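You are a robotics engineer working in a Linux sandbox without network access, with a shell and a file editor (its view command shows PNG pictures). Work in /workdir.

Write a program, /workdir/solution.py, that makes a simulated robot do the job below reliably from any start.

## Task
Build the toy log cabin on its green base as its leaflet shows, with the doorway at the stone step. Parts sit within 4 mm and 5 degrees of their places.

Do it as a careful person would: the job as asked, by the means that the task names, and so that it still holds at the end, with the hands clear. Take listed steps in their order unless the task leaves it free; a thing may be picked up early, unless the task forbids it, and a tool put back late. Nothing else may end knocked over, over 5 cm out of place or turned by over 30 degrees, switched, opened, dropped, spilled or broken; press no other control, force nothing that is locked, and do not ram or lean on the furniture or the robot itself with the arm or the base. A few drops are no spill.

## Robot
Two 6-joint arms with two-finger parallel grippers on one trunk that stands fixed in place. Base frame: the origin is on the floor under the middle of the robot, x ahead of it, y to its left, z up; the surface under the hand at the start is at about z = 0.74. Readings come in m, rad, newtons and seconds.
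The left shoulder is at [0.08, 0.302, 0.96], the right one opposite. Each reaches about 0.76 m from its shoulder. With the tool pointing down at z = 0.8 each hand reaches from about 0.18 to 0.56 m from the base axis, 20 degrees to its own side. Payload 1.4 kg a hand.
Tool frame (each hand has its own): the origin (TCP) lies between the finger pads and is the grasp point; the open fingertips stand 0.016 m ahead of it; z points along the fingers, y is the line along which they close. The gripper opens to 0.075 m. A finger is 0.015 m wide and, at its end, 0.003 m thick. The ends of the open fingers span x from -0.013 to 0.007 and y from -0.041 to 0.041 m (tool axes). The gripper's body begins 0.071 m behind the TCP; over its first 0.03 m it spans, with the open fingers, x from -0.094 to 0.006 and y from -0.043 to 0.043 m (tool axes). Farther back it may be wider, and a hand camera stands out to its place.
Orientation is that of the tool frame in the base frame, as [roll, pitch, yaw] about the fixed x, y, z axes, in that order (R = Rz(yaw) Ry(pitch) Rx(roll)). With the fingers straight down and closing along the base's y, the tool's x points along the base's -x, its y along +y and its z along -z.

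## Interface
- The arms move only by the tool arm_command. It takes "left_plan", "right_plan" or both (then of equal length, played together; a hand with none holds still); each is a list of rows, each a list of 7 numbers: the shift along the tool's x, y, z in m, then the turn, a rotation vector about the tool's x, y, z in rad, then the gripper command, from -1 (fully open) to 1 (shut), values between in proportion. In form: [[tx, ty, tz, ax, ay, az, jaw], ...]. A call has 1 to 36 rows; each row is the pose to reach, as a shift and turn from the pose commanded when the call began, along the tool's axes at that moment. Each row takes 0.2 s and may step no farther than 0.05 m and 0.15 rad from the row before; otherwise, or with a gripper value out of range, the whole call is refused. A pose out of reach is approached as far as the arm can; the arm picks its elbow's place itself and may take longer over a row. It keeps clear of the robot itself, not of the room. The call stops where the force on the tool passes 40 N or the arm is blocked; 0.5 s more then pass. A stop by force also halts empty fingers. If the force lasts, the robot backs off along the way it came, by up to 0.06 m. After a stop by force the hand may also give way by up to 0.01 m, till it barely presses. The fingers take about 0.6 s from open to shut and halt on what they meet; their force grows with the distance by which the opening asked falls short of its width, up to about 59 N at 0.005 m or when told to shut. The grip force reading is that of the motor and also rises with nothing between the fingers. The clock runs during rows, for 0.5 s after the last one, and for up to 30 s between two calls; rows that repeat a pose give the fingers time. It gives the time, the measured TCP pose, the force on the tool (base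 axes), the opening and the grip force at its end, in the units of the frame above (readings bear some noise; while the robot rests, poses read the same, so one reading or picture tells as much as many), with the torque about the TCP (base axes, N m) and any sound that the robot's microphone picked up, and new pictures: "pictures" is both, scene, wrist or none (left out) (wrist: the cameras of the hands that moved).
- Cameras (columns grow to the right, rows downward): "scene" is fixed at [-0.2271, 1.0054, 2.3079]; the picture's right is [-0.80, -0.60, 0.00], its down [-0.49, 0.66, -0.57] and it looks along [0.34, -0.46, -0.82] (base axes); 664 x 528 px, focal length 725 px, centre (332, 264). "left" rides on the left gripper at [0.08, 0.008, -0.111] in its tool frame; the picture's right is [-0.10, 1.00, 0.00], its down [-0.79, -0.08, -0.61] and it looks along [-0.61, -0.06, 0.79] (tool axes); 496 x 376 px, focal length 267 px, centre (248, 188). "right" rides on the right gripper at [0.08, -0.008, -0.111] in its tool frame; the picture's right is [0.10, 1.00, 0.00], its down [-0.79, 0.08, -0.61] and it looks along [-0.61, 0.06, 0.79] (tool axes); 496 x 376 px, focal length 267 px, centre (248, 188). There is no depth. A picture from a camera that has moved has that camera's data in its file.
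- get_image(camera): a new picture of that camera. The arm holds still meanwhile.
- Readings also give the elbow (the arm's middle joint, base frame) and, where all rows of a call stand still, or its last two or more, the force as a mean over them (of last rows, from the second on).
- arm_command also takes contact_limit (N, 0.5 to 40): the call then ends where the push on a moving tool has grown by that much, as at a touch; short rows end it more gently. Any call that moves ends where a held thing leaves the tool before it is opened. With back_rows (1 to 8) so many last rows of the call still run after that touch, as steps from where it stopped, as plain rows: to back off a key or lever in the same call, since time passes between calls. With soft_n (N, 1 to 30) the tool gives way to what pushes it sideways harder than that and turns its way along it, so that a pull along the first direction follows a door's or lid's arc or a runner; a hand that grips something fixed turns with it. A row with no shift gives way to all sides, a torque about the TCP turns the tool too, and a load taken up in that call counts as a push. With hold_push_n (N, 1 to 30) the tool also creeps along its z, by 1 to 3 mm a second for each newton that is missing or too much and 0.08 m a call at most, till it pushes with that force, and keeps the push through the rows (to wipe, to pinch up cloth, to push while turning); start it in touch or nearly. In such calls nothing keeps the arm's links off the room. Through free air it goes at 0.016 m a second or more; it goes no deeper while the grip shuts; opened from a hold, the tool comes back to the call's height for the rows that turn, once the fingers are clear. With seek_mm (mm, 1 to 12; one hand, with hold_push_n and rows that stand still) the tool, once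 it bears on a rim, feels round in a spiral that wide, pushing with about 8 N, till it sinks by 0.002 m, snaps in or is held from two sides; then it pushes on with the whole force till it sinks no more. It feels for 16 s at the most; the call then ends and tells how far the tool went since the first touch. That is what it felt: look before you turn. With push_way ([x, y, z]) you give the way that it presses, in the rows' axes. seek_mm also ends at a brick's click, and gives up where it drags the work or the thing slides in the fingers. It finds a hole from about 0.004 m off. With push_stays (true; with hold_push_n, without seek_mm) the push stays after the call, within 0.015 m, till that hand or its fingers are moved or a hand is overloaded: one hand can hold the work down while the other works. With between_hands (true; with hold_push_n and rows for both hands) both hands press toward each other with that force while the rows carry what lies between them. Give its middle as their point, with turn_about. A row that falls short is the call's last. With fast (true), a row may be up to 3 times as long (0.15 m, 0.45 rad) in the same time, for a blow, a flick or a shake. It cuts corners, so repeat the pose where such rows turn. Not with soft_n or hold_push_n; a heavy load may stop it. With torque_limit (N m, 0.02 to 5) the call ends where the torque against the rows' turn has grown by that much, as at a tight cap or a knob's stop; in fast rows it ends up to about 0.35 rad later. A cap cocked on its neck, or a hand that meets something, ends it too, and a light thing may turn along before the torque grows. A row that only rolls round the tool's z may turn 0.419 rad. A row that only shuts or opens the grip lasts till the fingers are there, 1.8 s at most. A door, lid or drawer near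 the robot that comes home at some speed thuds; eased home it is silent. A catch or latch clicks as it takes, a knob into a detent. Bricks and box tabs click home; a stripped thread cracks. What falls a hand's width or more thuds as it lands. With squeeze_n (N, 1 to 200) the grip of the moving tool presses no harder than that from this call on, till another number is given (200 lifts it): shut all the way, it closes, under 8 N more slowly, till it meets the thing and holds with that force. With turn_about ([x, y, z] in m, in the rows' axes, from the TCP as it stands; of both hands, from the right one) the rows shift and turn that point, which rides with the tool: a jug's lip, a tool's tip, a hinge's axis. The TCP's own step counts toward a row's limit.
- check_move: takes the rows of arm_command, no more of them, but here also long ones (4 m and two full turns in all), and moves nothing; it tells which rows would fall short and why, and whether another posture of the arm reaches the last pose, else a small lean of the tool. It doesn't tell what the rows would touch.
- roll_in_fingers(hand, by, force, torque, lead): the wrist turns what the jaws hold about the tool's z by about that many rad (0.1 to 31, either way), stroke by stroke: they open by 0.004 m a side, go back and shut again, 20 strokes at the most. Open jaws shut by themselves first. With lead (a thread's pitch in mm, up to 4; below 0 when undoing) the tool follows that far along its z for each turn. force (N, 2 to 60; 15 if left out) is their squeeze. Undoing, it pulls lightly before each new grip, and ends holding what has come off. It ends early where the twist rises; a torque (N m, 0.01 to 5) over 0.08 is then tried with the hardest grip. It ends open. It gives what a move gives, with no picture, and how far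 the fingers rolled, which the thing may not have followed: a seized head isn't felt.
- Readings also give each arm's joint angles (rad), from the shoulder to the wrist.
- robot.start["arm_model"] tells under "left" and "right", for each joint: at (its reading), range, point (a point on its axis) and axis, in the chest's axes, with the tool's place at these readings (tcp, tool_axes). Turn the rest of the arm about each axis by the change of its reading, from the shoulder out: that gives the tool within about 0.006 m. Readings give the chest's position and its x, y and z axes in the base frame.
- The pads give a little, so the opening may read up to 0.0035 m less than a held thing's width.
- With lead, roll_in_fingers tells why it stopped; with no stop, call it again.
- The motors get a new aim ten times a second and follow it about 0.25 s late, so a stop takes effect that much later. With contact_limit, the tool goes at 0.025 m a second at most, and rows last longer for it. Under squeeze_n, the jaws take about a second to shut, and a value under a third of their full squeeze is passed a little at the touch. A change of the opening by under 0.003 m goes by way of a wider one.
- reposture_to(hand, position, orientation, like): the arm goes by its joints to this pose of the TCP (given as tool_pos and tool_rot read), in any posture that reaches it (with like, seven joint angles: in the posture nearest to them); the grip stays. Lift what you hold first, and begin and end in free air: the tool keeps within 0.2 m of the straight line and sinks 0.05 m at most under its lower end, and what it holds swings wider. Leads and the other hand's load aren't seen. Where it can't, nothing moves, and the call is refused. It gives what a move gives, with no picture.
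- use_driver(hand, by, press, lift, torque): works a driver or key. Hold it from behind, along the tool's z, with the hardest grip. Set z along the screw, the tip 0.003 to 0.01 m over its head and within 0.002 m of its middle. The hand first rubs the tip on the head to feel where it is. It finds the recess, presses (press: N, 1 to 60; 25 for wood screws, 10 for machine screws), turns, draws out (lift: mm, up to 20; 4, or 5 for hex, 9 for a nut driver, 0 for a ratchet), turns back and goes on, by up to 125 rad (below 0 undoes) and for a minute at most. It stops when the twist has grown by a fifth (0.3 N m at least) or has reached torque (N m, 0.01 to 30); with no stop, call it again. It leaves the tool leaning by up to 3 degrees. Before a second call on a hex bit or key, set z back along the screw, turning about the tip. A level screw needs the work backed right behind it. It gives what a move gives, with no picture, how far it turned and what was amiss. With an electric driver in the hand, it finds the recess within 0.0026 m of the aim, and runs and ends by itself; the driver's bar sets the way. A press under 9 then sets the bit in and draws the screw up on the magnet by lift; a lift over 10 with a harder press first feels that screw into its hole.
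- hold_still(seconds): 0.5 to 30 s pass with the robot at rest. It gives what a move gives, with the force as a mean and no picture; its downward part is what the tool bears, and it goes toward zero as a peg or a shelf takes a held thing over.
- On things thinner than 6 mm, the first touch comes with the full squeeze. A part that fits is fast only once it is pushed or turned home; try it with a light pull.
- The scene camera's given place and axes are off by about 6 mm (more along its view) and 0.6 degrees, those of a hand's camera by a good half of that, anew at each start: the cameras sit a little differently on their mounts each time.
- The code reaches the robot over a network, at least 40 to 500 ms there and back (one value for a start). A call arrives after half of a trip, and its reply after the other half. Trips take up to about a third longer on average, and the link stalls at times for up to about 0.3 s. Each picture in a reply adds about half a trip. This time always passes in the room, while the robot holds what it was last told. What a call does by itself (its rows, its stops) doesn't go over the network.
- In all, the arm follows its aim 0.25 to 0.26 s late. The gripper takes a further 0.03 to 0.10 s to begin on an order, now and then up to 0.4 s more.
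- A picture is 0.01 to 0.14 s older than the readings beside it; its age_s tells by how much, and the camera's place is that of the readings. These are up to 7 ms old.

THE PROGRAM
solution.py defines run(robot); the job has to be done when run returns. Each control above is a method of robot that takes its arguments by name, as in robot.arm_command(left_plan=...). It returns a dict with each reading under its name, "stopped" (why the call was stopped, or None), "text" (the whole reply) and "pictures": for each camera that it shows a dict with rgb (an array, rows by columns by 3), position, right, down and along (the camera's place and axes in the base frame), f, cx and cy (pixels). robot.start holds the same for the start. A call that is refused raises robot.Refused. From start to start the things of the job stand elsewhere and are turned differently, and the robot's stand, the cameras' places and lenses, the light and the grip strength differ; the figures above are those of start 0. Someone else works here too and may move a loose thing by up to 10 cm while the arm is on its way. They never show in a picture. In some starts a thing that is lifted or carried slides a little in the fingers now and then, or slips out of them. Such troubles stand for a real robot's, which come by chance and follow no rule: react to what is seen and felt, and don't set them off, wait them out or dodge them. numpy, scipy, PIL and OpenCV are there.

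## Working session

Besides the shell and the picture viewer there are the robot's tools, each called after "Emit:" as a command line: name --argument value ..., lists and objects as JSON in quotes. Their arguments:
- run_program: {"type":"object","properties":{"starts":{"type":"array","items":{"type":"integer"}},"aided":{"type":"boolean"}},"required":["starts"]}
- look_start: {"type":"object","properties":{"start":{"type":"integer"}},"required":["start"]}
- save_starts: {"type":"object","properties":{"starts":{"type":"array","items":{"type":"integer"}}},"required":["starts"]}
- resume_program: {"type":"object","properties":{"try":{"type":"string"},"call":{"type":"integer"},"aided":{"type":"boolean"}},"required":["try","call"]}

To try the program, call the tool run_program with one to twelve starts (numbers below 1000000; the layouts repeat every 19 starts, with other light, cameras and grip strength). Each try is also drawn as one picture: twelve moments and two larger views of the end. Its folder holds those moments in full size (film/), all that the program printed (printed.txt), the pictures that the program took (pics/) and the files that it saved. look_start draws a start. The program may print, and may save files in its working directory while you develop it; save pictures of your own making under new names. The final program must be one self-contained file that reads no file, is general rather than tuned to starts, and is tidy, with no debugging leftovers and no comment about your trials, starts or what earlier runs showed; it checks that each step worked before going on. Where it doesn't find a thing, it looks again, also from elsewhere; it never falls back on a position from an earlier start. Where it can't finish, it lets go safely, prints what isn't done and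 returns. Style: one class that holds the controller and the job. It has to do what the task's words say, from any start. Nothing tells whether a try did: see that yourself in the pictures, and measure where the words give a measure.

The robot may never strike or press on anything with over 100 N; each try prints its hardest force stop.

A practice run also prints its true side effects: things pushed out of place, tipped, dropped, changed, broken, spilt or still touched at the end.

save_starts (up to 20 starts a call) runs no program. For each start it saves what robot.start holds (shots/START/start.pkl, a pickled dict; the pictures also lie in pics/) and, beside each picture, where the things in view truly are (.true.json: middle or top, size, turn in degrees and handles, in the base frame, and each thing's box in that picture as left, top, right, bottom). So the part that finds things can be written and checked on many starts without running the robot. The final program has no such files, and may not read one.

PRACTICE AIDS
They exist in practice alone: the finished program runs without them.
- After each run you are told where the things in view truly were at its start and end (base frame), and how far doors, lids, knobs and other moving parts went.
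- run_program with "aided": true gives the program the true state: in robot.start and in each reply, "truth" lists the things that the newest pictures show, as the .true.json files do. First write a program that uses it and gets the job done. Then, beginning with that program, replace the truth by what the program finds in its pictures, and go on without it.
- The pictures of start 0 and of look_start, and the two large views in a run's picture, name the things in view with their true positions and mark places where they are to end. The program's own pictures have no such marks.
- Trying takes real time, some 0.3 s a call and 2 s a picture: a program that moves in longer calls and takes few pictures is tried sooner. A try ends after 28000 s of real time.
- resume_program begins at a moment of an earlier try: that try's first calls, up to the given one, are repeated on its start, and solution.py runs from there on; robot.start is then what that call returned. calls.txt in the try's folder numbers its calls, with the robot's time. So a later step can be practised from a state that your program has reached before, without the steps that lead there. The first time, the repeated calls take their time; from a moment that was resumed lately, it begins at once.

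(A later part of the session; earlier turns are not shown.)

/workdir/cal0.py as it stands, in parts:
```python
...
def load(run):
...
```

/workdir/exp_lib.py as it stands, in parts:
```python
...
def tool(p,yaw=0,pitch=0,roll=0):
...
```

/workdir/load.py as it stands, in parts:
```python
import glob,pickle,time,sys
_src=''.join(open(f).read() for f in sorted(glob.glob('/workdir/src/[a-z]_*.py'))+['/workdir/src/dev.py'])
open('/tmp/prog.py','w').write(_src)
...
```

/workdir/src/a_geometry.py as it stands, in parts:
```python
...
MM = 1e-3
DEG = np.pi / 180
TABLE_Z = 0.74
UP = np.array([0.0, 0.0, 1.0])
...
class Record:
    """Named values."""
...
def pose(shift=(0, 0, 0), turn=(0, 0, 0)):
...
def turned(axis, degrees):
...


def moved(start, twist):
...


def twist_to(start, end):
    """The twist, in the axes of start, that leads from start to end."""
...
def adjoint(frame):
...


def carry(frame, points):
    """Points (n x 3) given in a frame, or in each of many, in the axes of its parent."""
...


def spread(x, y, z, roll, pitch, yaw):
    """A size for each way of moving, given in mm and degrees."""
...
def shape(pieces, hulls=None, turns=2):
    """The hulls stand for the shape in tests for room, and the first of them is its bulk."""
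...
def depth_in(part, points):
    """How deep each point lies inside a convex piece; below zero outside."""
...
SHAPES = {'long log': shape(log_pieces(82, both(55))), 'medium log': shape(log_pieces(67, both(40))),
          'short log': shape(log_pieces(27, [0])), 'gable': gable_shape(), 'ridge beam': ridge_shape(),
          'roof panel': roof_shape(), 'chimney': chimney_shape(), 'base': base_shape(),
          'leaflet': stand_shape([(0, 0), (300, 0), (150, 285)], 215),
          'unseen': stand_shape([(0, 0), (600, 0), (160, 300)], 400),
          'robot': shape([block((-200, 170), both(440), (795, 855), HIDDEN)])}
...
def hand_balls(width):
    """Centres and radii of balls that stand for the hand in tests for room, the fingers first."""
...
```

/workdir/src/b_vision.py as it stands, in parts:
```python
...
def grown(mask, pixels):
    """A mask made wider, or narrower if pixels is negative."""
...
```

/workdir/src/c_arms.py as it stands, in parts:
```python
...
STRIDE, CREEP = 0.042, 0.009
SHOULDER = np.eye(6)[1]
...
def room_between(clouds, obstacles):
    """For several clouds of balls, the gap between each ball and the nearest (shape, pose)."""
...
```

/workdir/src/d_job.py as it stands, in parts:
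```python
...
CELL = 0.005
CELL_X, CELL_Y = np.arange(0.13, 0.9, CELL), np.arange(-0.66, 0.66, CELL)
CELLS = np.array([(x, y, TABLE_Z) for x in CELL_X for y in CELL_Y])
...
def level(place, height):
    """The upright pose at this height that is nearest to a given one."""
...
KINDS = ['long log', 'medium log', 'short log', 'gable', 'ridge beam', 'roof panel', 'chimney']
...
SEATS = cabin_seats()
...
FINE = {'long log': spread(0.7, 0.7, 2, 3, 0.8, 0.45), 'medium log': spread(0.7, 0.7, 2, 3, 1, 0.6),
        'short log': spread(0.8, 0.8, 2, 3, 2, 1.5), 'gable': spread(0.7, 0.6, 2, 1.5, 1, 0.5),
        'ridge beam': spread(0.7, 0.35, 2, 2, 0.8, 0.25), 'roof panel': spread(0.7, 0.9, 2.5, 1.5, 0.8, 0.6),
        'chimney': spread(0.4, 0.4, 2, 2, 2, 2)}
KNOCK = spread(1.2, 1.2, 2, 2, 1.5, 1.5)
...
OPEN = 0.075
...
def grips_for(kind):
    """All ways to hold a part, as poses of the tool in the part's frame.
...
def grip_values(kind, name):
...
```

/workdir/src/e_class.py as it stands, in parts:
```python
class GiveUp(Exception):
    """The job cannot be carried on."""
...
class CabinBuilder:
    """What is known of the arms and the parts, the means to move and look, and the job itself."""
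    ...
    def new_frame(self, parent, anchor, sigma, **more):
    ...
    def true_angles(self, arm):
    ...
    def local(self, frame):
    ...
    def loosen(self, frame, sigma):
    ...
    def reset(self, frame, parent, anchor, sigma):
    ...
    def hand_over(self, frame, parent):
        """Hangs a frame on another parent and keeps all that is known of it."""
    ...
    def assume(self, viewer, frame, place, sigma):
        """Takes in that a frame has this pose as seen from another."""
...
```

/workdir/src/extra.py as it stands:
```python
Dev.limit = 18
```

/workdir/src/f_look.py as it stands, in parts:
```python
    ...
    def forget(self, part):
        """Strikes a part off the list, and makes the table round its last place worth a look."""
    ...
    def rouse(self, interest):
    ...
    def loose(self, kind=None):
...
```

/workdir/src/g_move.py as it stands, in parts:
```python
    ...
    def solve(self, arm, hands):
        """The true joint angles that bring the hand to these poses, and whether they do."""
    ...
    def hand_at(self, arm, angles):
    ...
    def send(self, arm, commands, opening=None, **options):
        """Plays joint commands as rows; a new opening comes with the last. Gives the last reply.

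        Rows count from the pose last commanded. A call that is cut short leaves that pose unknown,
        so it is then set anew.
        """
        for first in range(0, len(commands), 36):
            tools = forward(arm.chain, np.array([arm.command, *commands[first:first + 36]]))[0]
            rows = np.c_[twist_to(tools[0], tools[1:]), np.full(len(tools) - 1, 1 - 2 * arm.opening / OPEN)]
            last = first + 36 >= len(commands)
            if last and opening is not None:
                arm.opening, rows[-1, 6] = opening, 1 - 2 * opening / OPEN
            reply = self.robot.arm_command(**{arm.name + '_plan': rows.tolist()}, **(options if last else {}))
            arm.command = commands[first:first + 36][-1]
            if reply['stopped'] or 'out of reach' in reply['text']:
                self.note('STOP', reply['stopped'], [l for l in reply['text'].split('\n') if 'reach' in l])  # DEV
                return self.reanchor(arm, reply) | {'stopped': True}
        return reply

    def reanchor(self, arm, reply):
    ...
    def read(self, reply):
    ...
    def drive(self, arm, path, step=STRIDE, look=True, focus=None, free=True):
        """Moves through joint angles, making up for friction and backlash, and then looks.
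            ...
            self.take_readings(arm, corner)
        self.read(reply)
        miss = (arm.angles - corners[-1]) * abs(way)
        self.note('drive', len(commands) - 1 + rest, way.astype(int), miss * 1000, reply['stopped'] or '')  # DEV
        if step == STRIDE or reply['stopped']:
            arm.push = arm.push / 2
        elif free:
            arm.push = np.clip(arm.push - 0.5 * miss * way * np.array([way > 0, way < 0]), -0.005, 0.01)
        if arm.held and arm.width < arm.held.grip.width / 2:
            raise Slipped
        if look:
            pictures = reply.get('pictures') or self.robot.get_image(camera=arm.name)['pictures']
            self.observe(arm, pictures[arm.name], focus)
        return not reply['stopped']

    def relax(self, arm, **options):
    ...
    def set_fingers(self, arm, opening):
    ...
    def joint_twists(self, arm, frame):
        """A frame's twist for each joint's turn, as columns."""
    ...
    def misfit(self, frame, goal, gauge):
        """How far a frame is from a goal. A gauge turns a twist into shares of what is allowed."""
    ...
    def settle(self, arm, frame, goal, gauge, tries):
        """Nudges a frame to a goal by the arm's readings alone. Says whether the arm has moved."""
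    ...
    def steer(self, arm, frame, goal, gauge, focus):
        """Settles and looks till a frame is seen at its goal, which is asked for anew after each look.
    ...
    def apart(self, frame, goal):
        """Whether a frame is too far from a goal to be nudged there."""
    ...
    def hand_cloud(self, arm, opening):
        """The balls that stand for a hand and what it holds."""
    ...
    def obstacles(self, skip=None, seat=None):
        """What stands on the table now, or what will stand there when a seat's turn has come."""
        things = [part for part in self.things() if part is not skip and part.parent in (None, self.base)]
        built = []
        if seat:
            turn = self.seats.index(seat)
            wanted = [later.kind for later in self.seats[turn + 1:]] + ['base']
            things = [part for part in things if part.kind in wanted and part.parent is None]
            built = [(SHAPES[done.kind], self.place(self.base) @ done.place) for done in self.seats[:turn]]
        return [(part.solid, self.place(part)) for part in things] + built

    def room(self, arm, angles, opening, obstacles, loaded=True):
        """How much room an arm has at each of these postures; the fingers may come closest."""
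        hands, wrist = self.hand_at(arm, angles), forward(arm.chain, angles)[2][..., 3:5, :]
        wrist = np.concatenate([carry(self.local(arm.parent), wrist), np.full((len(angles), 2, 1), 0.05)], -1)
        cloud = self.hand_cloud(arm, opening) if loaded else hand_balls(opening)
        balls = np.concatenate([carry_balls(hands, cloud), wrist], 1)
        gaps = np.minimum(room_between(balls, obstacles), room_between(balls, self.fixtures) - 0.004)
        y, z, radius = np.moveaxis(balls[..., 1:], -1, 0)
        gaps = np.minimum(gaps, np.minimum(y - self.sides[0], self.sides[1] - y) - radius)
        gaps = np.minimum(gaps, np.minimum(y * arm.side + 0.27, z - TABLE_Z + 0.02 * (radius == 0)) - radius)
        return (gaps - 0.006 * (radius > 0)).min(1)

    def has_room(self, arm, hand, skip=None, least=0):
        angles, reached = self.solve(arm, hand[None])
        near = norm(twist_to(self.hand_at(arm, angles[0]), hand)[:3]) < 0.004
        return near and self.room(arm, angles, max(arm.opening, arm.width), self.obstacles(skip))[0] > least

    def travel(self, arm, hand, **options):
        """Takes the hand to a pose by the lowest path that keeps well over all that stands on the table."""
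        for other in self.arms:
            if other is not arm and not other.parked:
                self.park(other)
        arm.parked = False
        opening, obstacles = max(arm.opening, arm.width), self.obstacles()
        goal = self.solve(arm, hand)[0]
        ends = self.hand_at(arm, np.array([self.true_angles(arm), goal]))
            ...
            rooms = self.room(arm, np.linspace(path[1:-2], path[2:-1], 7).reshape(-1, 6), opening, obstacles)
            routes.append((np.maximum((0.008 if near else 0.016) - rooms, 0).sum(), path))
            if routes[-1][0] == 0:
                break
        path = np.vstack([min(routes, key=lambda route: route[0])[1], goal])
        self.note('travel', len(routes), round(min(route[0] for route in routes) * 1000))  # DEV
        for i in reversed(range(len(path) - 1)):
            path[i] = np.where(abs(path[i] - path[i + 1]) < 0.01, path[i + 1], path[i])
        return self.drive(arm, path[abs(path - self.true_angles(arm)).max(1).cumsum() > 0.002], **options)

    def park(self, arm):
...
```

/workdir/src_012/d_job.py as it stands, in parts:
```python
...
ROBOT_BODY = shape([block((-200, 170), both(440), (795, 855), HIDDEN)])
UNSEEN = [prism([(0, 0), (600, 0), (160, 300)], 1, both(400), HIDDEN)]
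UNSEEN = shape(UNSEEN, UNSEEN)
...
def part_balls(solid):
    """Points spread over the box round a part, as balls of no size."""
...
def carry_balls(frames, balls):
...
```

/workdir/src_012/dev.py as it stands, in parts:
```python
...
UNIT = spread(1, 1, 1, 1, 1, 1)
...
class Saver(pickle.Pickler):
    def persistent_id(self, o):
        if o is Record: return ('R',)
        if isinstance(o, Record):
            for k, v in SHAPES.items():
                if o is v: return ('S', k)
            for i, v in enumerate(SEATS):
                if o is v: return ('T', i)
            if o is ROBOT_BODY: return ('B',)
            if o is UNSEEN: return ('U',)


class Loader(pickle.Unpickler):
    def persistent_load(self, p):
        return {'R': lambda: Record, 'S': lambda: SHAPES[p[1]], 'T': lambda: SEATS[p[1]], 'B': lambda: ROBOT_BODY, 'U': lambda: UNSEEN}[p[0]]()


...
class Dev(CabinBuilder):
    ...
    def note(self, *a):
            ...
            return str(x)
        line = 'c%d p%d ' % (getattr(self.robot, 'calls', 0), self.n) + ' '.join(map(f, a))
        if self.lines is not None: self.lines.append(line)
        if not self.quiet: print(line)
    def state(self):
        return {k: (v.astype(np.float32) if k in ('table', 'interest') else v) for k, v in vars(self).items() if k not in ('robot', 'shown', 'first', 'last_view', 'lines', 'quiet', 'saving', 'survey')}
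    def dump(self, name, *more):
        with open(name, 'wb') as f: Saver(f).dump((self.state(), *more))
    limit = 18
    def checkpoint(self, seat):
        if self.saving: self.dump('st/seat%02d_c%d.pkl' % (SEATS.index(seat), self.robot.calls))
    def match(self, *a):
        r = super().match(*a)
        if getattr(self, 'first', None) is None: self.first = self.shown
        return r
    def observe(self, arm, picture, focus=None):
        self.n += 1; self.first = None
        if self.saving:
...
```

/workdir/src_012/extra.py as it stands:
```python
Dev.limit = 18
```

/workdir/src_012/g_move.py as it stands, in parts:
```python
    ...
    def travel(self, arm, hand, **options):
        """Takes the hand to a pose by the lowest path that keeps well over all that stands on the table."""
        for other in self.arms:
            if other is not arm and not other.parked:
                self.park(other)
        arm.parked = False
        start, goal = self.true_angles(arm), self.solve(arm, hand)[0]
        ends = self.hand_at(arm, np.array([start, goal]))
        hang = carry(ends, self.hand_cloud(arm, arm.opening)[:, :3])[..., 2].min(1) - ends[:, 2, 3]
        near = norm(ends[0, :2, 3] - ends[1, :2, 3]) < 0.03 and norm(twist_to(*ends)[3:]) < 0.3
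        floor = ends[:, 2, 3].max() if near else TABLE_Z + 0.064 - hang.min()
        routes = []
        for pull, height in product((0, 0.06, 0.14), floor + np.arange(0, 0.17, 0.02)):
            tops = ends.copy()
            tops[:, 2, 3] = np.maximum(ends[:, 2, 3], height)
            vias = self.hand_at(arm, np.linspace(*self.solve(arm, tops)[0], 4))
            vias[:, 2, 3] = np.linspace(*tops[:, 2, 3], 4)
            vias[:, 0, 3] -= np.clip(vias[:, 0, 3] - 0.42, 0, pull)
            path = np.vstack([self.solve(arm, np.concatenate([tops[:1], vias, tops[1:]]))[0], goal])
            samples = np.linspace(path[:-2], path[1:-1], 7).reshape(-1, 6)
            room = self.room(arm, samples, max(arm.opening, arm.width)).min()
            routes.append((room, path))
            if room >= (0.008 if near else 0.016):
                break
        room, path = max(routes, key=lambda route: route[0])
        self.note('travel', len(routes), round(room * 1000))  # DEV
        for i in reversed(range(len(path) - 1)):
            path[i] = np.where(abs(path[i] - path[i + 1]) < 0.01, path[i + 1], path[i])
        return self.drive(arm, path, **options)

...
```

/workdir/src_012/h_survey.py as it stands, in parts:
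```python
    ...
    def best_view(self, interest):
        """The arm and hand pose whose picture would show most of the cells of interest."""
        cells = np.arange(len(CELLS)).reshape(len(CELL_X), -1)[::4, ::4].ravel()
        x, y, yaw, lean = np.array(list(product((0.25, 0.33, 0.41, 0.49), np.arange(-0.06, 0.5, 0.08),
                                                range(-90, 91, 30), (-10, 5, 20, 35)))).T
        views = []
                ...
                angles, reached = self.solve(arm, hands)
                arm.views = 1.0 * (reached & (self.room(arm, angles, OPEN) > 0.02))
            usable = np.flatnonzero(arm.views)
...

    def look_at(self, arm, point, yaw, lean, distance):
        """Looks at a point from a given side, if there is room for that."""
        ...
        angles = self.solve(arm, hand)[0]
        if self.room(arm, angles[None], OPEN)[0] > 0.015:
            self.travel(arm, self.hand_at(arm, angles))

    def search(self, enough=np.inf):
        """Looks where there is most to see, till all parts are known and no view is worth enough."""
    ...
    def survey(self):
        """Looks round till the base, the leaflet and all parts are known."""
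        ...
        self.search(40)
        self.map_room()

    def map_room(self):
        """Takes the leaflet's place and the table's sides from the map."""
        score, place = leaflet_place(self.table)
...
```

```bash
cd /workdir; python3 - <<'E'
s=open('src/g_move.py').read()
s=s.replace("self.drive(arm, path[abs(path - self.true_angles(arm)).max(1).cumsum() > 0.002], **options)","self.drive(arm, path, **options)")
s=s.replace("return self.reanchor(arm, reply) | {'stopped': True}","return {**self.reanchor(arm, reply), 'stopped': True}")
s=s.replace("if arm.held and arm.width < arm.held.grip.width / 2:","if arm.held and arm.width < max(arm.held.grip.width / 2, arm.held.grip.width - 0.006):")
a=s.index("    def has_room"); b=s.index("    def travel")
s=s[:a]+'''    def has_room(self, arm, hand, skip=None):
        """Whether a hand pose is in reach and clear of all but one part."""
        angles = self.solve(arm, hand[None])[0]
        return (norm(twist_to(self.hand_at(arm, angles[0]), hand)[:3]) < 0.004
                and self.room(arm, angles, max(arm.opening, arm.width), self.obstacles(skip))[0] > -0.002)

'''+s[b:]
s=s.replace("cloud = self.hand_cloud(arm, opening) if loaded else hand_balls(opening)","cloud = self.hand_cloud(arm, opening) if loaded else hand_balls(opening)")
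open('src/g_move.py','w').write(s)

s=open('src/h_survey.py').read()
s=s.replace("self.room(arm, angles, OPEN) > 0.02","self.room(arm, angles, OPEN, self.obstacles()) > 0.02")
s=s.replace('''    def look_at(self, arm, point, yaw, lean, distance):''','''    def look_at(self, arm, point, yaw, lean, distance, focus=None):''')
s=s.replace('''        if self.room(arm, angles[None], OPEN)[0] > 0.015:
            self.travel(arm, self.hand_at(arm, angles))''','''        if self.room(arm, angles[None], OPEN, self.obstacles())[0] > 0.015:
            arm.opening = OPEN
            self.travel(arm, self.hand_at(arm, angles), focus=focus)''')
s=s.replace('''        self.map_room()

''','''        self.map_room()
        self.seats = sorted(SEATS, key=lambda seat: (seat.step, -(self.place(self.base) @ seat.place)[0, 3]))

''')
open('src/h_survey.py','w').write(s)
E
cat > src/i_plan.py <<'E'

    # Planning.

    def rate(self, arm, part, places, obstacles, among, picking=False):
        """The cost of some of the grips on a part, at each of these places and in each of its turns."""
        tools, entries, backs, rises, openings, askew = (
            grip_values(part.kind, name) for name in ('tool', 'entry', 'back', 'rise', 'opening', 'askew'))
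        places = (places[:, None] @ part.solid.symmetries)[:, :, None]
        costs = np.zeros((*places.shape[:2], len(tools))) + np.where(among, 0, np.inf)
        if picking:
            chosen = np.isfinite(costs) & askew
            swung = carry_balls((places @ entries @ inv(tools))[chosen], part_balls(part.solid))
            costs[chosen] = np.where(room_between(swung, obstacles + self.fixtures).min(1) > 0, 0, np.inf)
            tools = entries
        for hands in (places @ tools, places @ pose(backs * (rises[:, None] + 0.01)) @ tools):
            angles, chosen = np.zeros((*costs.shape, 6)), np.isfinite(costs)
            angles[chosen], reached = self.solve(arm, hands[chosen])
            costs[chosen] += np.where(reached, (np.maximum(0.9 - angles[chosen, 2], 0) / 0.4) ** 2, np.inf)
            for opening in np.unique(openings[np.isfinite(costs).any((0, 1))]):
                chosen = np.isfinite(costs) & (openings == opening)
                room = self.room(arm, angles[chosen], opening, obstacles, loaded=False)
                costs[chosen] += np.where(room > MM, (np.maximum(0.006 - room, 0) / 0.003) ** 2, np.inf)
        return costs

    def rate_pick(self, arm, part, among, seat=None):
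        """The cost of the grips on a part where it lies, now or when a seat's turn has come."""
        costs = self.rate(arm, part, self.place(part)[None], self.obstacles(part, seat), among, picking=True)[0]
        return costs + grip_values(part.kind, 'cost') + part.failures[arm]

    def rate_put(self, arm, part, seat, among):
        goal = self.place(self.base) @ seat.place
        costs = self.rate(arm, part, goal[None], self.obstacles(part, seat), among)[0]
        return costs + 2 * self.setbacks[seat, arm]

    def best_move(self, arm, part, here, there, **target):
        """The cheapest way to take a part to a seat or a spot, given the costs of the grips at both ends."""
        costs = here[:, None] + there
        first, second, index = np.unravel_index(costs.argmin(), costs.shape)
        turn, grip = part.solid.symmetries[first], Record(**vars(grips_for(part.kind)[index]))
        grip.tool, grip.entry, grip.back = turn @ grip.tool, turn @ grip.entry, turn[:3, :3] @ grip.back
        choice = np.full(here.shape, False)
        choice[first, index] = True
        return Record(cost=costs.min(), arm=arm, part=part, grip=grip, choice=choice,
                      turn=part.solid.symmetries[second] @ inv(turn), **target)

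    def free_spots(self, part):
        """Places on the table, in reach of an arm, where a part has room all round."""
        x, y, yaw = np.array(list(product(np.arange(0.27, 0.6, 0.04), np.arange(-0.4, 0.45, 0.04),
                                          range(0, 180, 30)))).T
        spots = pose(np.c_[x, y, 0 * x + TABLE_Z - part.solid.low[2]]) @ turned('z', yaw)
        balls = carry_balls(spots, part_balls(part.solid))
        room = room_between(balls, self.obstacles(part) + self.fixtures).min(1)
        cells = ((balls[..., :2] - CELLS[0, :2]) / CELL).round().astype(int)
        free = grown(self.table.reshape(len(CELL_X), -1) >= 0, -4)[cells[..., 0], cells[..., 1]].all(1)
        chosen = np.flatnonzero(free & (room > 0.012) & (np.hypot(x - 0.06, abs(y) - 0.3) < 0.52))
        return spots[self.random.permutation(chosen)[:150]]

    def relays(self, part, seat, picks):
        """Moves that set a part down on a free spot; their cost includes the way on to its seat."""
        def cheapest(costs):
            return np.isfinite(costs.min(0)) & (costs.min(0) <= np.sort(costs.min(0))[9])

        spots, onward, moves = self.free_spots(part), [], []
        for arm in self.arms:
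            puts = self.rate_put(arm, part, seat, ~grip_values(part.kind, 'askew')) + grip_values(part.kind, 'cost')
            costs = self.rate(arm, part, spots, self.obstacles(part, seat), cheapest(puts))
            onward.append((costs + puts.min(0)).min((1, 2)))
        for arm, here in picks.items():
            costs = self.rate(arm, part, spots, self.obstacles(part), cheapest(here))
            for spot, there, rest in zip(spots, costs, np.min(onward, 0)):
                moves.append(self.best_move(arm, part, here, there + 3 + min(rest, 40), seat=None, spot=spot))
        return moves

    def plan(self, seat, parts, straight=True):
        """The best move toward a seat: straight there if that is allowed, or first to a spot."""
        moves = []
        for limit in (4, np.inf):
            among = grip_values(seat.kind, 'cost') < limit
            picks = {part: {arm: self.rate_pick(arm, part, among) for arm in self.arms} for part in parts}
            for arm in self.arms if straight else ():
                puts = self.rate_put(arm, parts[0], seat, among)
                moves += [self.best_move(arm, part, picks[part][arm], puts, seat=seat) for part in parts]
            if any(move.cost < 7 for move in moves):
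                break
        else:
            part = min(parts, key=lambda part: np.min(list(picks[part].values())))
            moves += self.relays(part, seat, picks[part])
        return cheapest_of(moves)

    def last_seat(self, part):
        return [seat for seat in self.seats if seat.kind == part.kind][-1]

    def is_endangered(self, part):
        """Whether the growing cabin will make a loose part much harder to pick up than it is now."""
        def ease(limit, seat=None):
            return min(self.rate_pick(arm, part, grip_values(part.kind, 'cost') < limit, seat).min()
                       for arm in self.arms)

        part.handy = part.handy or part.moves > 0 or ease(3, self.last_seat(part)) < 5
        return not part.handy and ease(np.inf, self.last_seat(part)) > ease(np.inf) + 4

    def next_move(self, seat):
        """What to do for an open seat: clear what lies on it, save parts from being walled in, or fill it."""
        for part in sorted((part for part in self.parts if part.seat), key=lambda part: -part.seat.step):
            if part.seat.step > seat.step:
                return self.plan(part.seat, [part], straight=False)
        for part in self.loose():
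            if part.kind != seat.kind and self.is_endangered(part):
                move = self.plan(self.last_seat(part), [part], straight=False)
                if move:
                    return move
        parts = [part for part in self.parts if part.seat is seat] or self.loose(seat.kind)
        move = self.plan(seat, parts)
        others = [part for part in self.loose() if part.moves == 0 and part not in parts]
        if move is None and others:
            nearest = min(others, key=lambda part: norm((self.place(part) - self.place(parts[0]))[:2, 3]))
            return self.plan(self.last_seat(nearest), [nearest], straight=False)
        return move

    def seat_place(self, seat):
        """A seat's pose on the base, shifted with the parts that it rests on."""
        points, shifts = carry(seat.place, seat.bearings), np.zeros(seat.bearings.shape)
        for below in self.parts:
            if below.seat and below.seat.step < seat.step:
                inside = np.max([depth_in(hull, carry(inv(below.due), points)) for hull in below.solid.hulls], 0)
                shifts[inside > -MM] = (carry(self.local(below) @ inv(below.due), points) - points)[inside > -MM]
        shifts -= np.clip(shifts, -seat.slack, seat.slack)
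        span = points[-1] - points[0]
        yaw = np.cross(span, shifts[-1] - shifts[0])[2] / (span @ span + 1e-9)
        return pose(points.mean(0) + shifts.mean(0), yaw * UP) @ pose(-points.mean(0)) @ seat.place
E
cat >> src/d_job.py <<'E'


def cheapest_of(moves):
    return min((move for move in moves if np.isfinite(move.cost)), key=lambda move: move.cost, default=None)
E
cat > src/j_work.py <<'E'

    # Handling the parts.

    def pick(self, arm, part, grip):
        """Grips a part and lifts it. Gives up if the part is not as it was seen before."""
        def above(height):
            return lambda: self.place(part) @ pose(grip.back * height) @ grip.entry

        def in_place():
            return part in self.parts and part.support > 0.5 and self.has_room(arm, above(0)(), part)

        arm.opening, part.support, part.expected = grip.opening, 0, 0.7
        self.travel(arm, above(grip.rise + 0.015)(), focus=part)
        rough = np.diag(1 / spread(7, 4, 7, 3, 3, 3))
        if not (in_place() and self.steer(arm, arm.hand, above(grip.rise + 0.013), rough, part) < 1.8 and in_place()):
            return False
        fine = np.diag(1 / spread(2.5, 2, 1.5, 2, 2.5, 2))
        self.settle(arm, arm.hand, above(0)(), fine, 5)
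        if self.misfit(arm.hand, above(0)(), fine) > 2:
            return False
        self.hand_over(part, arm.hand)
        arm.held, part.seat, part.seated, part.grip = part, None, False, grip
        self.set_fingers(arm, 0)
        self.note('gripped', round(arm.width / MM, 1), 'of', grip.width / MM)  # DEV
        if not max(grip.width / 2, grip.width - 0.005) < arm.width < grip.width + 0.003:
            self.let_go(arm, None)
            self.back_off(arm, self.place(part)[:3, :3] @ grip.back, grip.rise + 0.015, part)
            return False

        # The pads square the part up; along them it stays as it was seen, and there it may slide.
        across = abs(grip.tool[:2, 1]).argmax()
        part.sliding = np.array([across == 1, across == 0, True, across == 0 or grip.rounded, across == 1, False])
        part.play = np.where(part.sliding, spread(1, 1, 0.6, 1.2, 1, 1), spread(0.4, 0.4, 0.4, 0.6, 0.6, 0.6))
        seen = twist_to(inv(grip.entry), self.local(part))
        self.reset(part, arm.hand, moved(inv(grip.tool), seen * part.sliding), part.play)
        part.expected = 0.7
        self.back_off(arm, self.place(part)[:3, 2], 0.035, part)
        return True

    def back_off(self, arm, way, distance, focus=None):
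        hands = pose(np.outer((0.3, 1), way * distance)) @ self.place(arm.hand)
        self.drive(arm, self.solve(arm, hands)[0], 2 * CREEP, focus=focus)

    def let_go(self, arm, parent):
        part, arm.held = arm.held, None
        self.hand_over(part, parent)
        part.expected = 0.7
        self.set_fingers(arm, min(part.grip.opening, part.grip.width + 0.012))

    def press(self, arm, part, height):
        """Lowers a held part by the shoulder alone, a little firmer each time, till it is this low."""
        for firmness in (0.001, 0.003, 0.005):
            place = self.place(part)
            if place[2, 3] > height:
                rise = place[2, :3] @ self.joint_twists(arm, part)[:3, 1]
                turn = SHOULDER * (height - firmness - place[2, 3]) / rise
                self.drive(arm, [self.true_angles(arm) + turn], CREEP, look=False, free=False)

    def lower(self, arm, part, goal, stages, tolerance):
        """Lines a held part up so that the shoulder's arc leads it past each rim, and lowers it."""
        upright = adjoint(inv(level(goal(), goal()[2, 3])) @ goal())
        for hover, rim, depth in stages:
            arc = self.joint_twists(arm, part)[:, 1]
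            arc /= (upright @ arc)[2]
            shear = np.eye(6) - np.outer(upright @ arc - np.eye(6)[2], np.eye(6)[2])
            if self.steer(arm, part, lambda: moved(pose(rim * UP) @ goal(), arc * (hover - rim)),
                          shear @ upright / tolerance[:, None], part) > 4:
                break
            self.press(arm, part, goal()[2, 3] + depth)
            self.loosen(self.base, spread(0.3, 0.3, 0, 0, 0, 0.1))
            self.relax(arm, focus=part)
            self.note('lower', twist_to(goal(), self.place(part)) / UNIT, round(part.support, 2))  # DEV
            if self.place(part)[2, 3] > goal()[2, 3] + depth + MM:
                break
            tolerance = tolerance * [1, 2, 1, 1, 1, 2]

    def put(self, move):
        """Sets a held part into its seat, or down on a spot of the table. Lets go once it is down."""
        arm, part, seat = move.arm, move.part, move.seat
        stages, bearings = (seat.stages, seat.bearings) if seat else (np.array([(8, 0, 0.8)]) * MM, np.zeros((1, 3)))
        tolerance = FINE[part.kind] * (1 if seat else [4, 4, 2, 1.5, 1.5, 4])

        def goal(aside=np.zeros(6)):
            return moved((self.place(self.base) @ self.seat_place(seat) if seat else move.spot) @ move.turn, aside)

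        def hover():
            return pose((stages[0, 0] + 0.01) * UP) @ goal()

        for attempt in range(6):
            if attempt == 0 or self.apart(part, hover()):
                hand = hover() @ inv(self.local(part))
                if attempt and not self.has_room(arm, hand):
                    return False
                self.travel(arm, hand, focus=part)
            if seat and (self.base.lost or part.support < 0.35):
                return False
            aside = self.random.uniform(-1, 1, 6) * tolerance * [1, 1, 0, 0, 0, 1] * np.clip(attempt / 2 - 0.5, 0, 1.5)
            self.lower(arm, part, lambda: goal(aside), stages, tolerance)
            miss = carry(self.place(part), bearings) - carry(goal(), bearings)
            if miss[:, 2].max() < (0.0036 if attempt else 0.0026) and (not seat or abs(miss).max() < 0.005):
                self.release(move, goal())
                return True
            self.back_off(arm, UP, max(hover()[2, 3] - 0.008 - self.place(part)[2, 3], 0.003), part)
        return False

    def release(self, move, goal):
        """Opens the fingers, draws them back, and sees where the part has come to rest."""
        arm, part, seat = move.arm, move.part, move.seat
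        self.let_go(arm, self.base if seat else None)
        part.moves, part.failures = part.moves + 1, defaultdict(float)
        if seat:
            part.seat, part.due = seat, seat.place @ move.turn
            self.reset(part, self.base, self.seat_place(seat) @ move.turn, np.zeros(6))
            self.doubt(self.neighbours(seat))
        else:
            self.reset(part, None, level(self.place(part), goal[2, 3]), spread(2, 2, 0.2, 1, 0.2, 2))
        self.back_off(arm, goal[:3, :3] @ part.grip.back, part.grip.rise + 0.012, part)

    def set_aside(self, move):
        """Frees the hand of a part that would not go down where it was meant to."""
        for _ in range(2):
            picks = {move.arm: np.where(move.choice, 0, np.inf)}
            aside = cheapest_of(self.relays(move.part, move.seat or self.last_seat(move.part), picks))
            if aside and self.put(aside):
                return
        raise GiveUp(f'a {move.part.kind} could not be set down')

    # Checking the cabin.

    def neighbours(self, seat):
        """The parts to check once a seat is filled: its step's when that is whole, at the end the roof's too."""
        step = [other for other in self.seats if other.step == seat.step]
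        seats = self.seats[-3:] if seat is self.seats[-1] else step if seat is step[-1] else [seat]
        return [part for part in self.parts if part.seat in seats]

    def doubt(self, parts):
        for part in parts:
            self.loosen(part, KNOCK)
            part.support = 0

    def is_seated(self, part):
        """Whether a part lies in its seat. If so, the filter is told that it lies flat there."""
        seat = part.seat
        rest = self.seat_place(seat) @ inv(seat.place) @ part.due
        heights = (carry(inv(rest) @ self.local(part), seat.bearings) - seat.bearings)[:, 2]
        miss = twist_to(part.due, self.local(part))
        self.note('seated', part.kind, miss / UNIT, heights / MM, round(part.support, 2))  # DEV
        if heights.max() > 0.0027 or norm(miss[:3]) > 0.0037 or norm(miss[3:]) > 4.5 * DEG:
            return False
        self.assume(self.base, part, rest, spread(5, 5, 0.3, 0.7, 0.3 if len(heights) > 1 else 1, 5))
        return True

    def inspect(self, arm, parts):
        """Looks from more sides at each part that does not show well in its seat."""
        for part in parts:
            part.seated = part.support > 0.6 and self.is_seated(part)
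        for part in parts:
            shown = 0
            for yaw in (-60, 10, -110):
                if not part.seated and shown < 2:
                    self.doubt([part])
                    part.expected = 0.7
                    self.look_at(arm, self.place(part)[:3, 3], yaw, 10, 0.2, part)
                    part.seated, shown = part.support > 0.5 and self.is_seated(part), shown + (part.support > 0.5)
            if not (part.seated or shown):
                self.forget(part)
E
cat > src/z_run.py <<'E'

    # The job.

    def open_seats(self):
        return [seat for seat in self.seats if not any(part.seat is seat and part.seated for part in self.parts)]

    def carry_out(self, move):
        arm, part, seat = move.arm, move.part, move.seat
        self.note('plan', part.kind, arm.name, round(move.cost, 1), self.place(part)[:2, 3], move.grip.label, 'seat %d' % self.seats.index(seat) if seat else move.spot[:2, 3])  # DEV
        try:
            if not self.pick(arm, part, move.grip):
                part.failures[arm] += 2 * move.choice
            elif self.put(move):
                self.inspect(arm, self.neighbours(seat) if seat else [])
            else:
                self.set_aside(move)
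                self.setbacks[seat, arm] += 1
                below = [other for other in self.parts if other.seat and seat and other.seat.step == seat.step - 1]
                self.doubt(below)
                self.inspect(arm, below)
        except Slipped:
            self.note('SLIPPED')  # DEV
            self.let_go(arm, None)
            self.forget(part)
            self.back_off(arm, UP, 0.04)

    def build(self):
        tries = Counter()
        while self.open_seats():
            seat = self.open_seats()[0]
            self.checkpoint(seat)  # DEV
            tries[seat] += 1
            if tries[seat] > 12:
                raise GiveUp(f'a {seat.kind} could not be seated')
            self.search()
            if self.loose(seat.kind) or any(part.seat is seat for part in self.parts):
                move = self.next_move(seat)
                if move is None:
                    raise GiveUp(f'no {seat.kind} is in reach')
                self.carry_out(move)
            else:
                tries[seat] += 4
                self.rouse(1)

    def clear_hands(self):
        """Lowers what a hand still holds till it rests, lets go, and takes both hands away."""
        for arm in self.arms:
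            if arm.held:
                with suppress(Slipped):
                    self.press(arm, arm.held, self.place(arm.held)[2, 3] - 0.02)
                self.let_go(arm, None)
                self.back_off(arm, UP, 0.05)
        for arm in sorted(self.arms, key=lambda arm: arm.parked):
            self.park(arm)

    def run(self):
        try:
            if self.base is not None:  # DEV
                self.survey = lambda: None  # DEV
            self.survey()
            self.build()
        except (GiveUp, self.robot.Refused) as reason:
            print(f'Not finished: {reason}. Not in place:', ', '.join(seat.kind for seat in self.open_seats()))
        with suppress(self.robot.Refused):
            self.clear_hands()


def run(robot):
    CabinBuilder(robot).run()
E
python3 - <<'E'
s=open('/workdir/src/dev.py').read()
s=s.replace('''            if o is ROBOT_BODY: return ('B',)
            if o is UNSEEN: return ('U',)
''','')
s=s.replace("'B': lambda: ROBOT_BODY, 'U': lambda: UNSEEN","'B': lambda: SHAPES['robot'], 'U': lambda: SHAPES['unseen']")
s=s.replace("    limit = 18\n","")
s=s.replace("SEATS.index(seat)","self.seats.index(seat)")
open('/workdir/src/dev.py','w').write(s)
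open('/workdir/src/extra.py','w').write('')
E
cat > pl0.py <<'E'
from load import *
import multiprocessing as mp
LAY=pickle.load(open('layouts.pkl','rb'))
SIDES={0:(-.47,.66),2:(-.6,.6),3:(-.62,.58),4:(-.62,.55),5:(-.55,.62),7:(-.56,.6),8:(-.62,.57),9:(-.47,.62),10:(-.46,.62),11:(-.52,.62),12:(-.55,.6),13:(-.57,.62),14:(-.53,.62),15:(-.62,.5),16:(-.62,.58),17:(-.56,.58),18:(-.62,.5)}
def world(i):
    b=Dev(Record(start=pickle.load(open('shots/%d/start.pkl'%i,'rb')))); b.quiet=True; b.lines=[]
    for k,T in LAY[i]:
        if k=='leaflet': b.fixtures[1]=(SHAPES[k],T)
        elif k=='base': b.base=b.new_frame(None,T,spread(1,1,1,1,1,1),kind=k,solid=SHAPES[k],support=1)
        else: b.parts.append(b.new_frame(None,level(T,TABLE_Z-SHAPES[k].low[2]),spread(1,1,1,1,1,1),kind=k,solid=SHAPES[k],seat=None,seated=False,handy=False,moves=0,failures=defaultdict(float),support=1))
    b.sides=np.array(SIDES.get(i,(-.62,.6)))
    front=min(carry(T,SHAPES[k].corners)[:,0].min() for k,T in LAY[i])-.02
    b.table[:]=np.where((CELLS[:,0]>front)&(CELLS[:,1]>b.sides[0])&(CELLS[:,1]<b.sides[1]),1,-1)
    b.seats=sorted(SEATS,key=lambda seat:(seat.step,-(b.place(b.base)@seat.place)[0,3]))
    return b
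def test(i):
    b=world(i); out=[]; t=time.process_time()
    for n,seat in enumerate(b.seats):
        for _ in range(5):
            m=b.next_move(seat)
            if m is None: out.append('   %d %s NONE %s'%(n,seat.kind,[b.place(p)[:2,3].round(3).tolist() for p in b.loose(seat.kind)])); m=Record(part=b.loose(seat.kind)[0],seat=seat,turn=np.eye(4)); break
            if m.cost>5 or not m.seat: out.append('   %d %s %s %.1f %s %s %s'%(n,m.part.kind,m.arm.name,m.cost,b.place(m.part)[:2,3].round(3).tolist(),m.grip.label,'' if m.seat else '-> %s'%m.spot[:2,3].round(2).tolist()))
            if m.seat: break
            b.reset(m.part,None,m.spot@m.turn,spread(1,1,1,1,1,1)); m.part.moves+=1
        else: m=Record(part=b.loose(seat.kind)[0],seat=seat,turn=np.eye(4))
        m.part.seat,m.part.due,m.part.seated=seat,seat.place@m.turn,True; b.reset(m.part,b.base,m.part.due,spread(1,1,1,1,1,1))
    return '\n'.join(['layout %d %.0fs'%(i,time.process_time()-t)]+out)
if __name__=='__main__':
    with mp.Pool(2) as p:
        for r in p.imap(test,[int(a) for a in sys.argv[1:]] or range(19)): print(r,flush=True)
E
python3 -c "
from load import *
import time;t=time.time()
print({k:len(grips_for(k)) for k in KINDS},time.time()-t)"; timeout 550 python3 pl0.py 1 3 4 6 8 11 12 5
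```

```text
{'long log': 605, 'medium log': 605, 'short log': 374, 'gable': 220, 'ridge beam': 330, 'roof panel': 627, 'chimney': 110} 4.4331581592559814
layout 1 73s
   16 roof panel right 10.6 [0.785, -0.285] (-38, -26, 90, 50, 0, 0) -> [0.43, -0.4]
layout 3 44s
   14 ridge beam left 5.9 [0.632, 0.032] (-14, 0, 0, 50, 0, 15) 
layout 4 63s
   13 gable right 6.1 [0.447, -0.575] (-65, 0, 0, 45, 0, 0) 
   14 ridge beam left 5.5 [0.628, 0.169] (0, 0, 90, 40, 0, 0) 
   16 roof panel right 6.6 [0.699, -0.385] (-20, 0, 0, 40, 0, 0) -> [0.39, 0.16]
layout 6 73s
   13 gable right 6.6 [0.459, -0.55] (-14, 0, 0, 30, 0, 15) 
   14 roof panel right 5.2 [0.706, -0.328] (0, 0, 90, 45, 0, 0) -> [0.43, -0.4]
   14 roof panel right 3.1 [0.562, -0.292] (0, 0, 90, 10, 0, 0) -> [0.43, -0.24]
   14 chimney left 4.3 [0.64, 0.26] (0, 0, 0, 30, 0, 0) -> [0.35, -0.08]
   14 ridge beam NONE [[0.722, -0.044]]
   15 roof panel right 7.1 [0.43, -0.24] (38, -26, 90, 50, 0, 0) 
layout 8 40s
   1 long log right 13.6 [0.18, 0.199] (-70, 0, 0, 30, 24, 0) -> [0.51, -0.32]
   7 short log left 11.1 [0.185, 0.395] (20, 0, 0, -20, -24, 0) -> [0.35, 0.32]
layout 11 39s
   15 roof panel left 6.9 [0.513, -0.22] (-38, -26, 90, 50, 0, 0) 
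   16 roof panel right 5.6 [0.665, -0.265] (0, 0, 90, 50, 0, -15) 
   17 chimney left 5.3 [0.744, 0.494] (0, 0, 0, 55, 0, 0) 
layout 12 44s
   13 gable right 4.6 [0.425, -0.496] (-14, 0, 0, -30, 0, 0) -> [0.39, -0.16]
   14 ridge beam left 7.9 [0.724, 0.452] (0, 0, 90, 50, 0, 15) 
   16 roof panel right 5.7 [0.634, -0.286] (0, 0, 90, -20, 0, -15) 
layout 5 22s
```

```bash
cd /workdir && ls && wc -l src/*.py && cat build.sh
```

```text
P_new.pkl
__pycache__
a1.py
a2.py
a3.py
a4.py
a5.py
a6.py
a7.py
a8.py
b9.pkl
build.sh
c3.pkl
c5.pkl
c9.pkl
cal0.py
cal1.py
cal2.py
cal3.py
cal4.py
cal5.py
col0.py
col1.py
col2.py
cols.npy
d1.py
d2.py
d3.py
e1.py
e2.py
e3.py
e4.py
err0.py
err1.py
exp_lib.py
f.pkl
kin.py
lay.pkl
lay0.py
lay1.py
layouts.pkl
load.py
m1.py
mont.py
pics
pl0.py
ref0.py
ref1.py
ref2.py
ref3.py
runs
scams.pkl
shots
solution.py
src
src_012
start0
t0.py
t1.py
t2.py
t3.py
t4.py
tm.py
top0.py
top1.py
v
vis0.py
z1.py
  234 src/a_geometry.py
  280 src/b_vision.py
  131 src/c_arms.py
  133 src/d_job.py
   90 src/dev.py
  151 src/e_class.py
    0 src/extra.py
  184 src/f_look.py
  218 src/g_move.py
   76 src/h_survey.py
  130 src/i_plan.py
  166 src/j_work.py
   69 src/z_run.py
 1862 total
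#!/bin/bash
# build.sh dev [resume-state] | final
cd /workdir
if [ "$1" = final ]; then cat src/[a-z]_*.py | grep -v '# DEV$' > solution.py
else (cat src/[a-z]_*.py src/dev.py; echo "RESUME = '$2'"; cat src/extra.py 2>/dev/null) > solution.py; fi
python3 -m py_compile solution.py && wc -l solution.py
```

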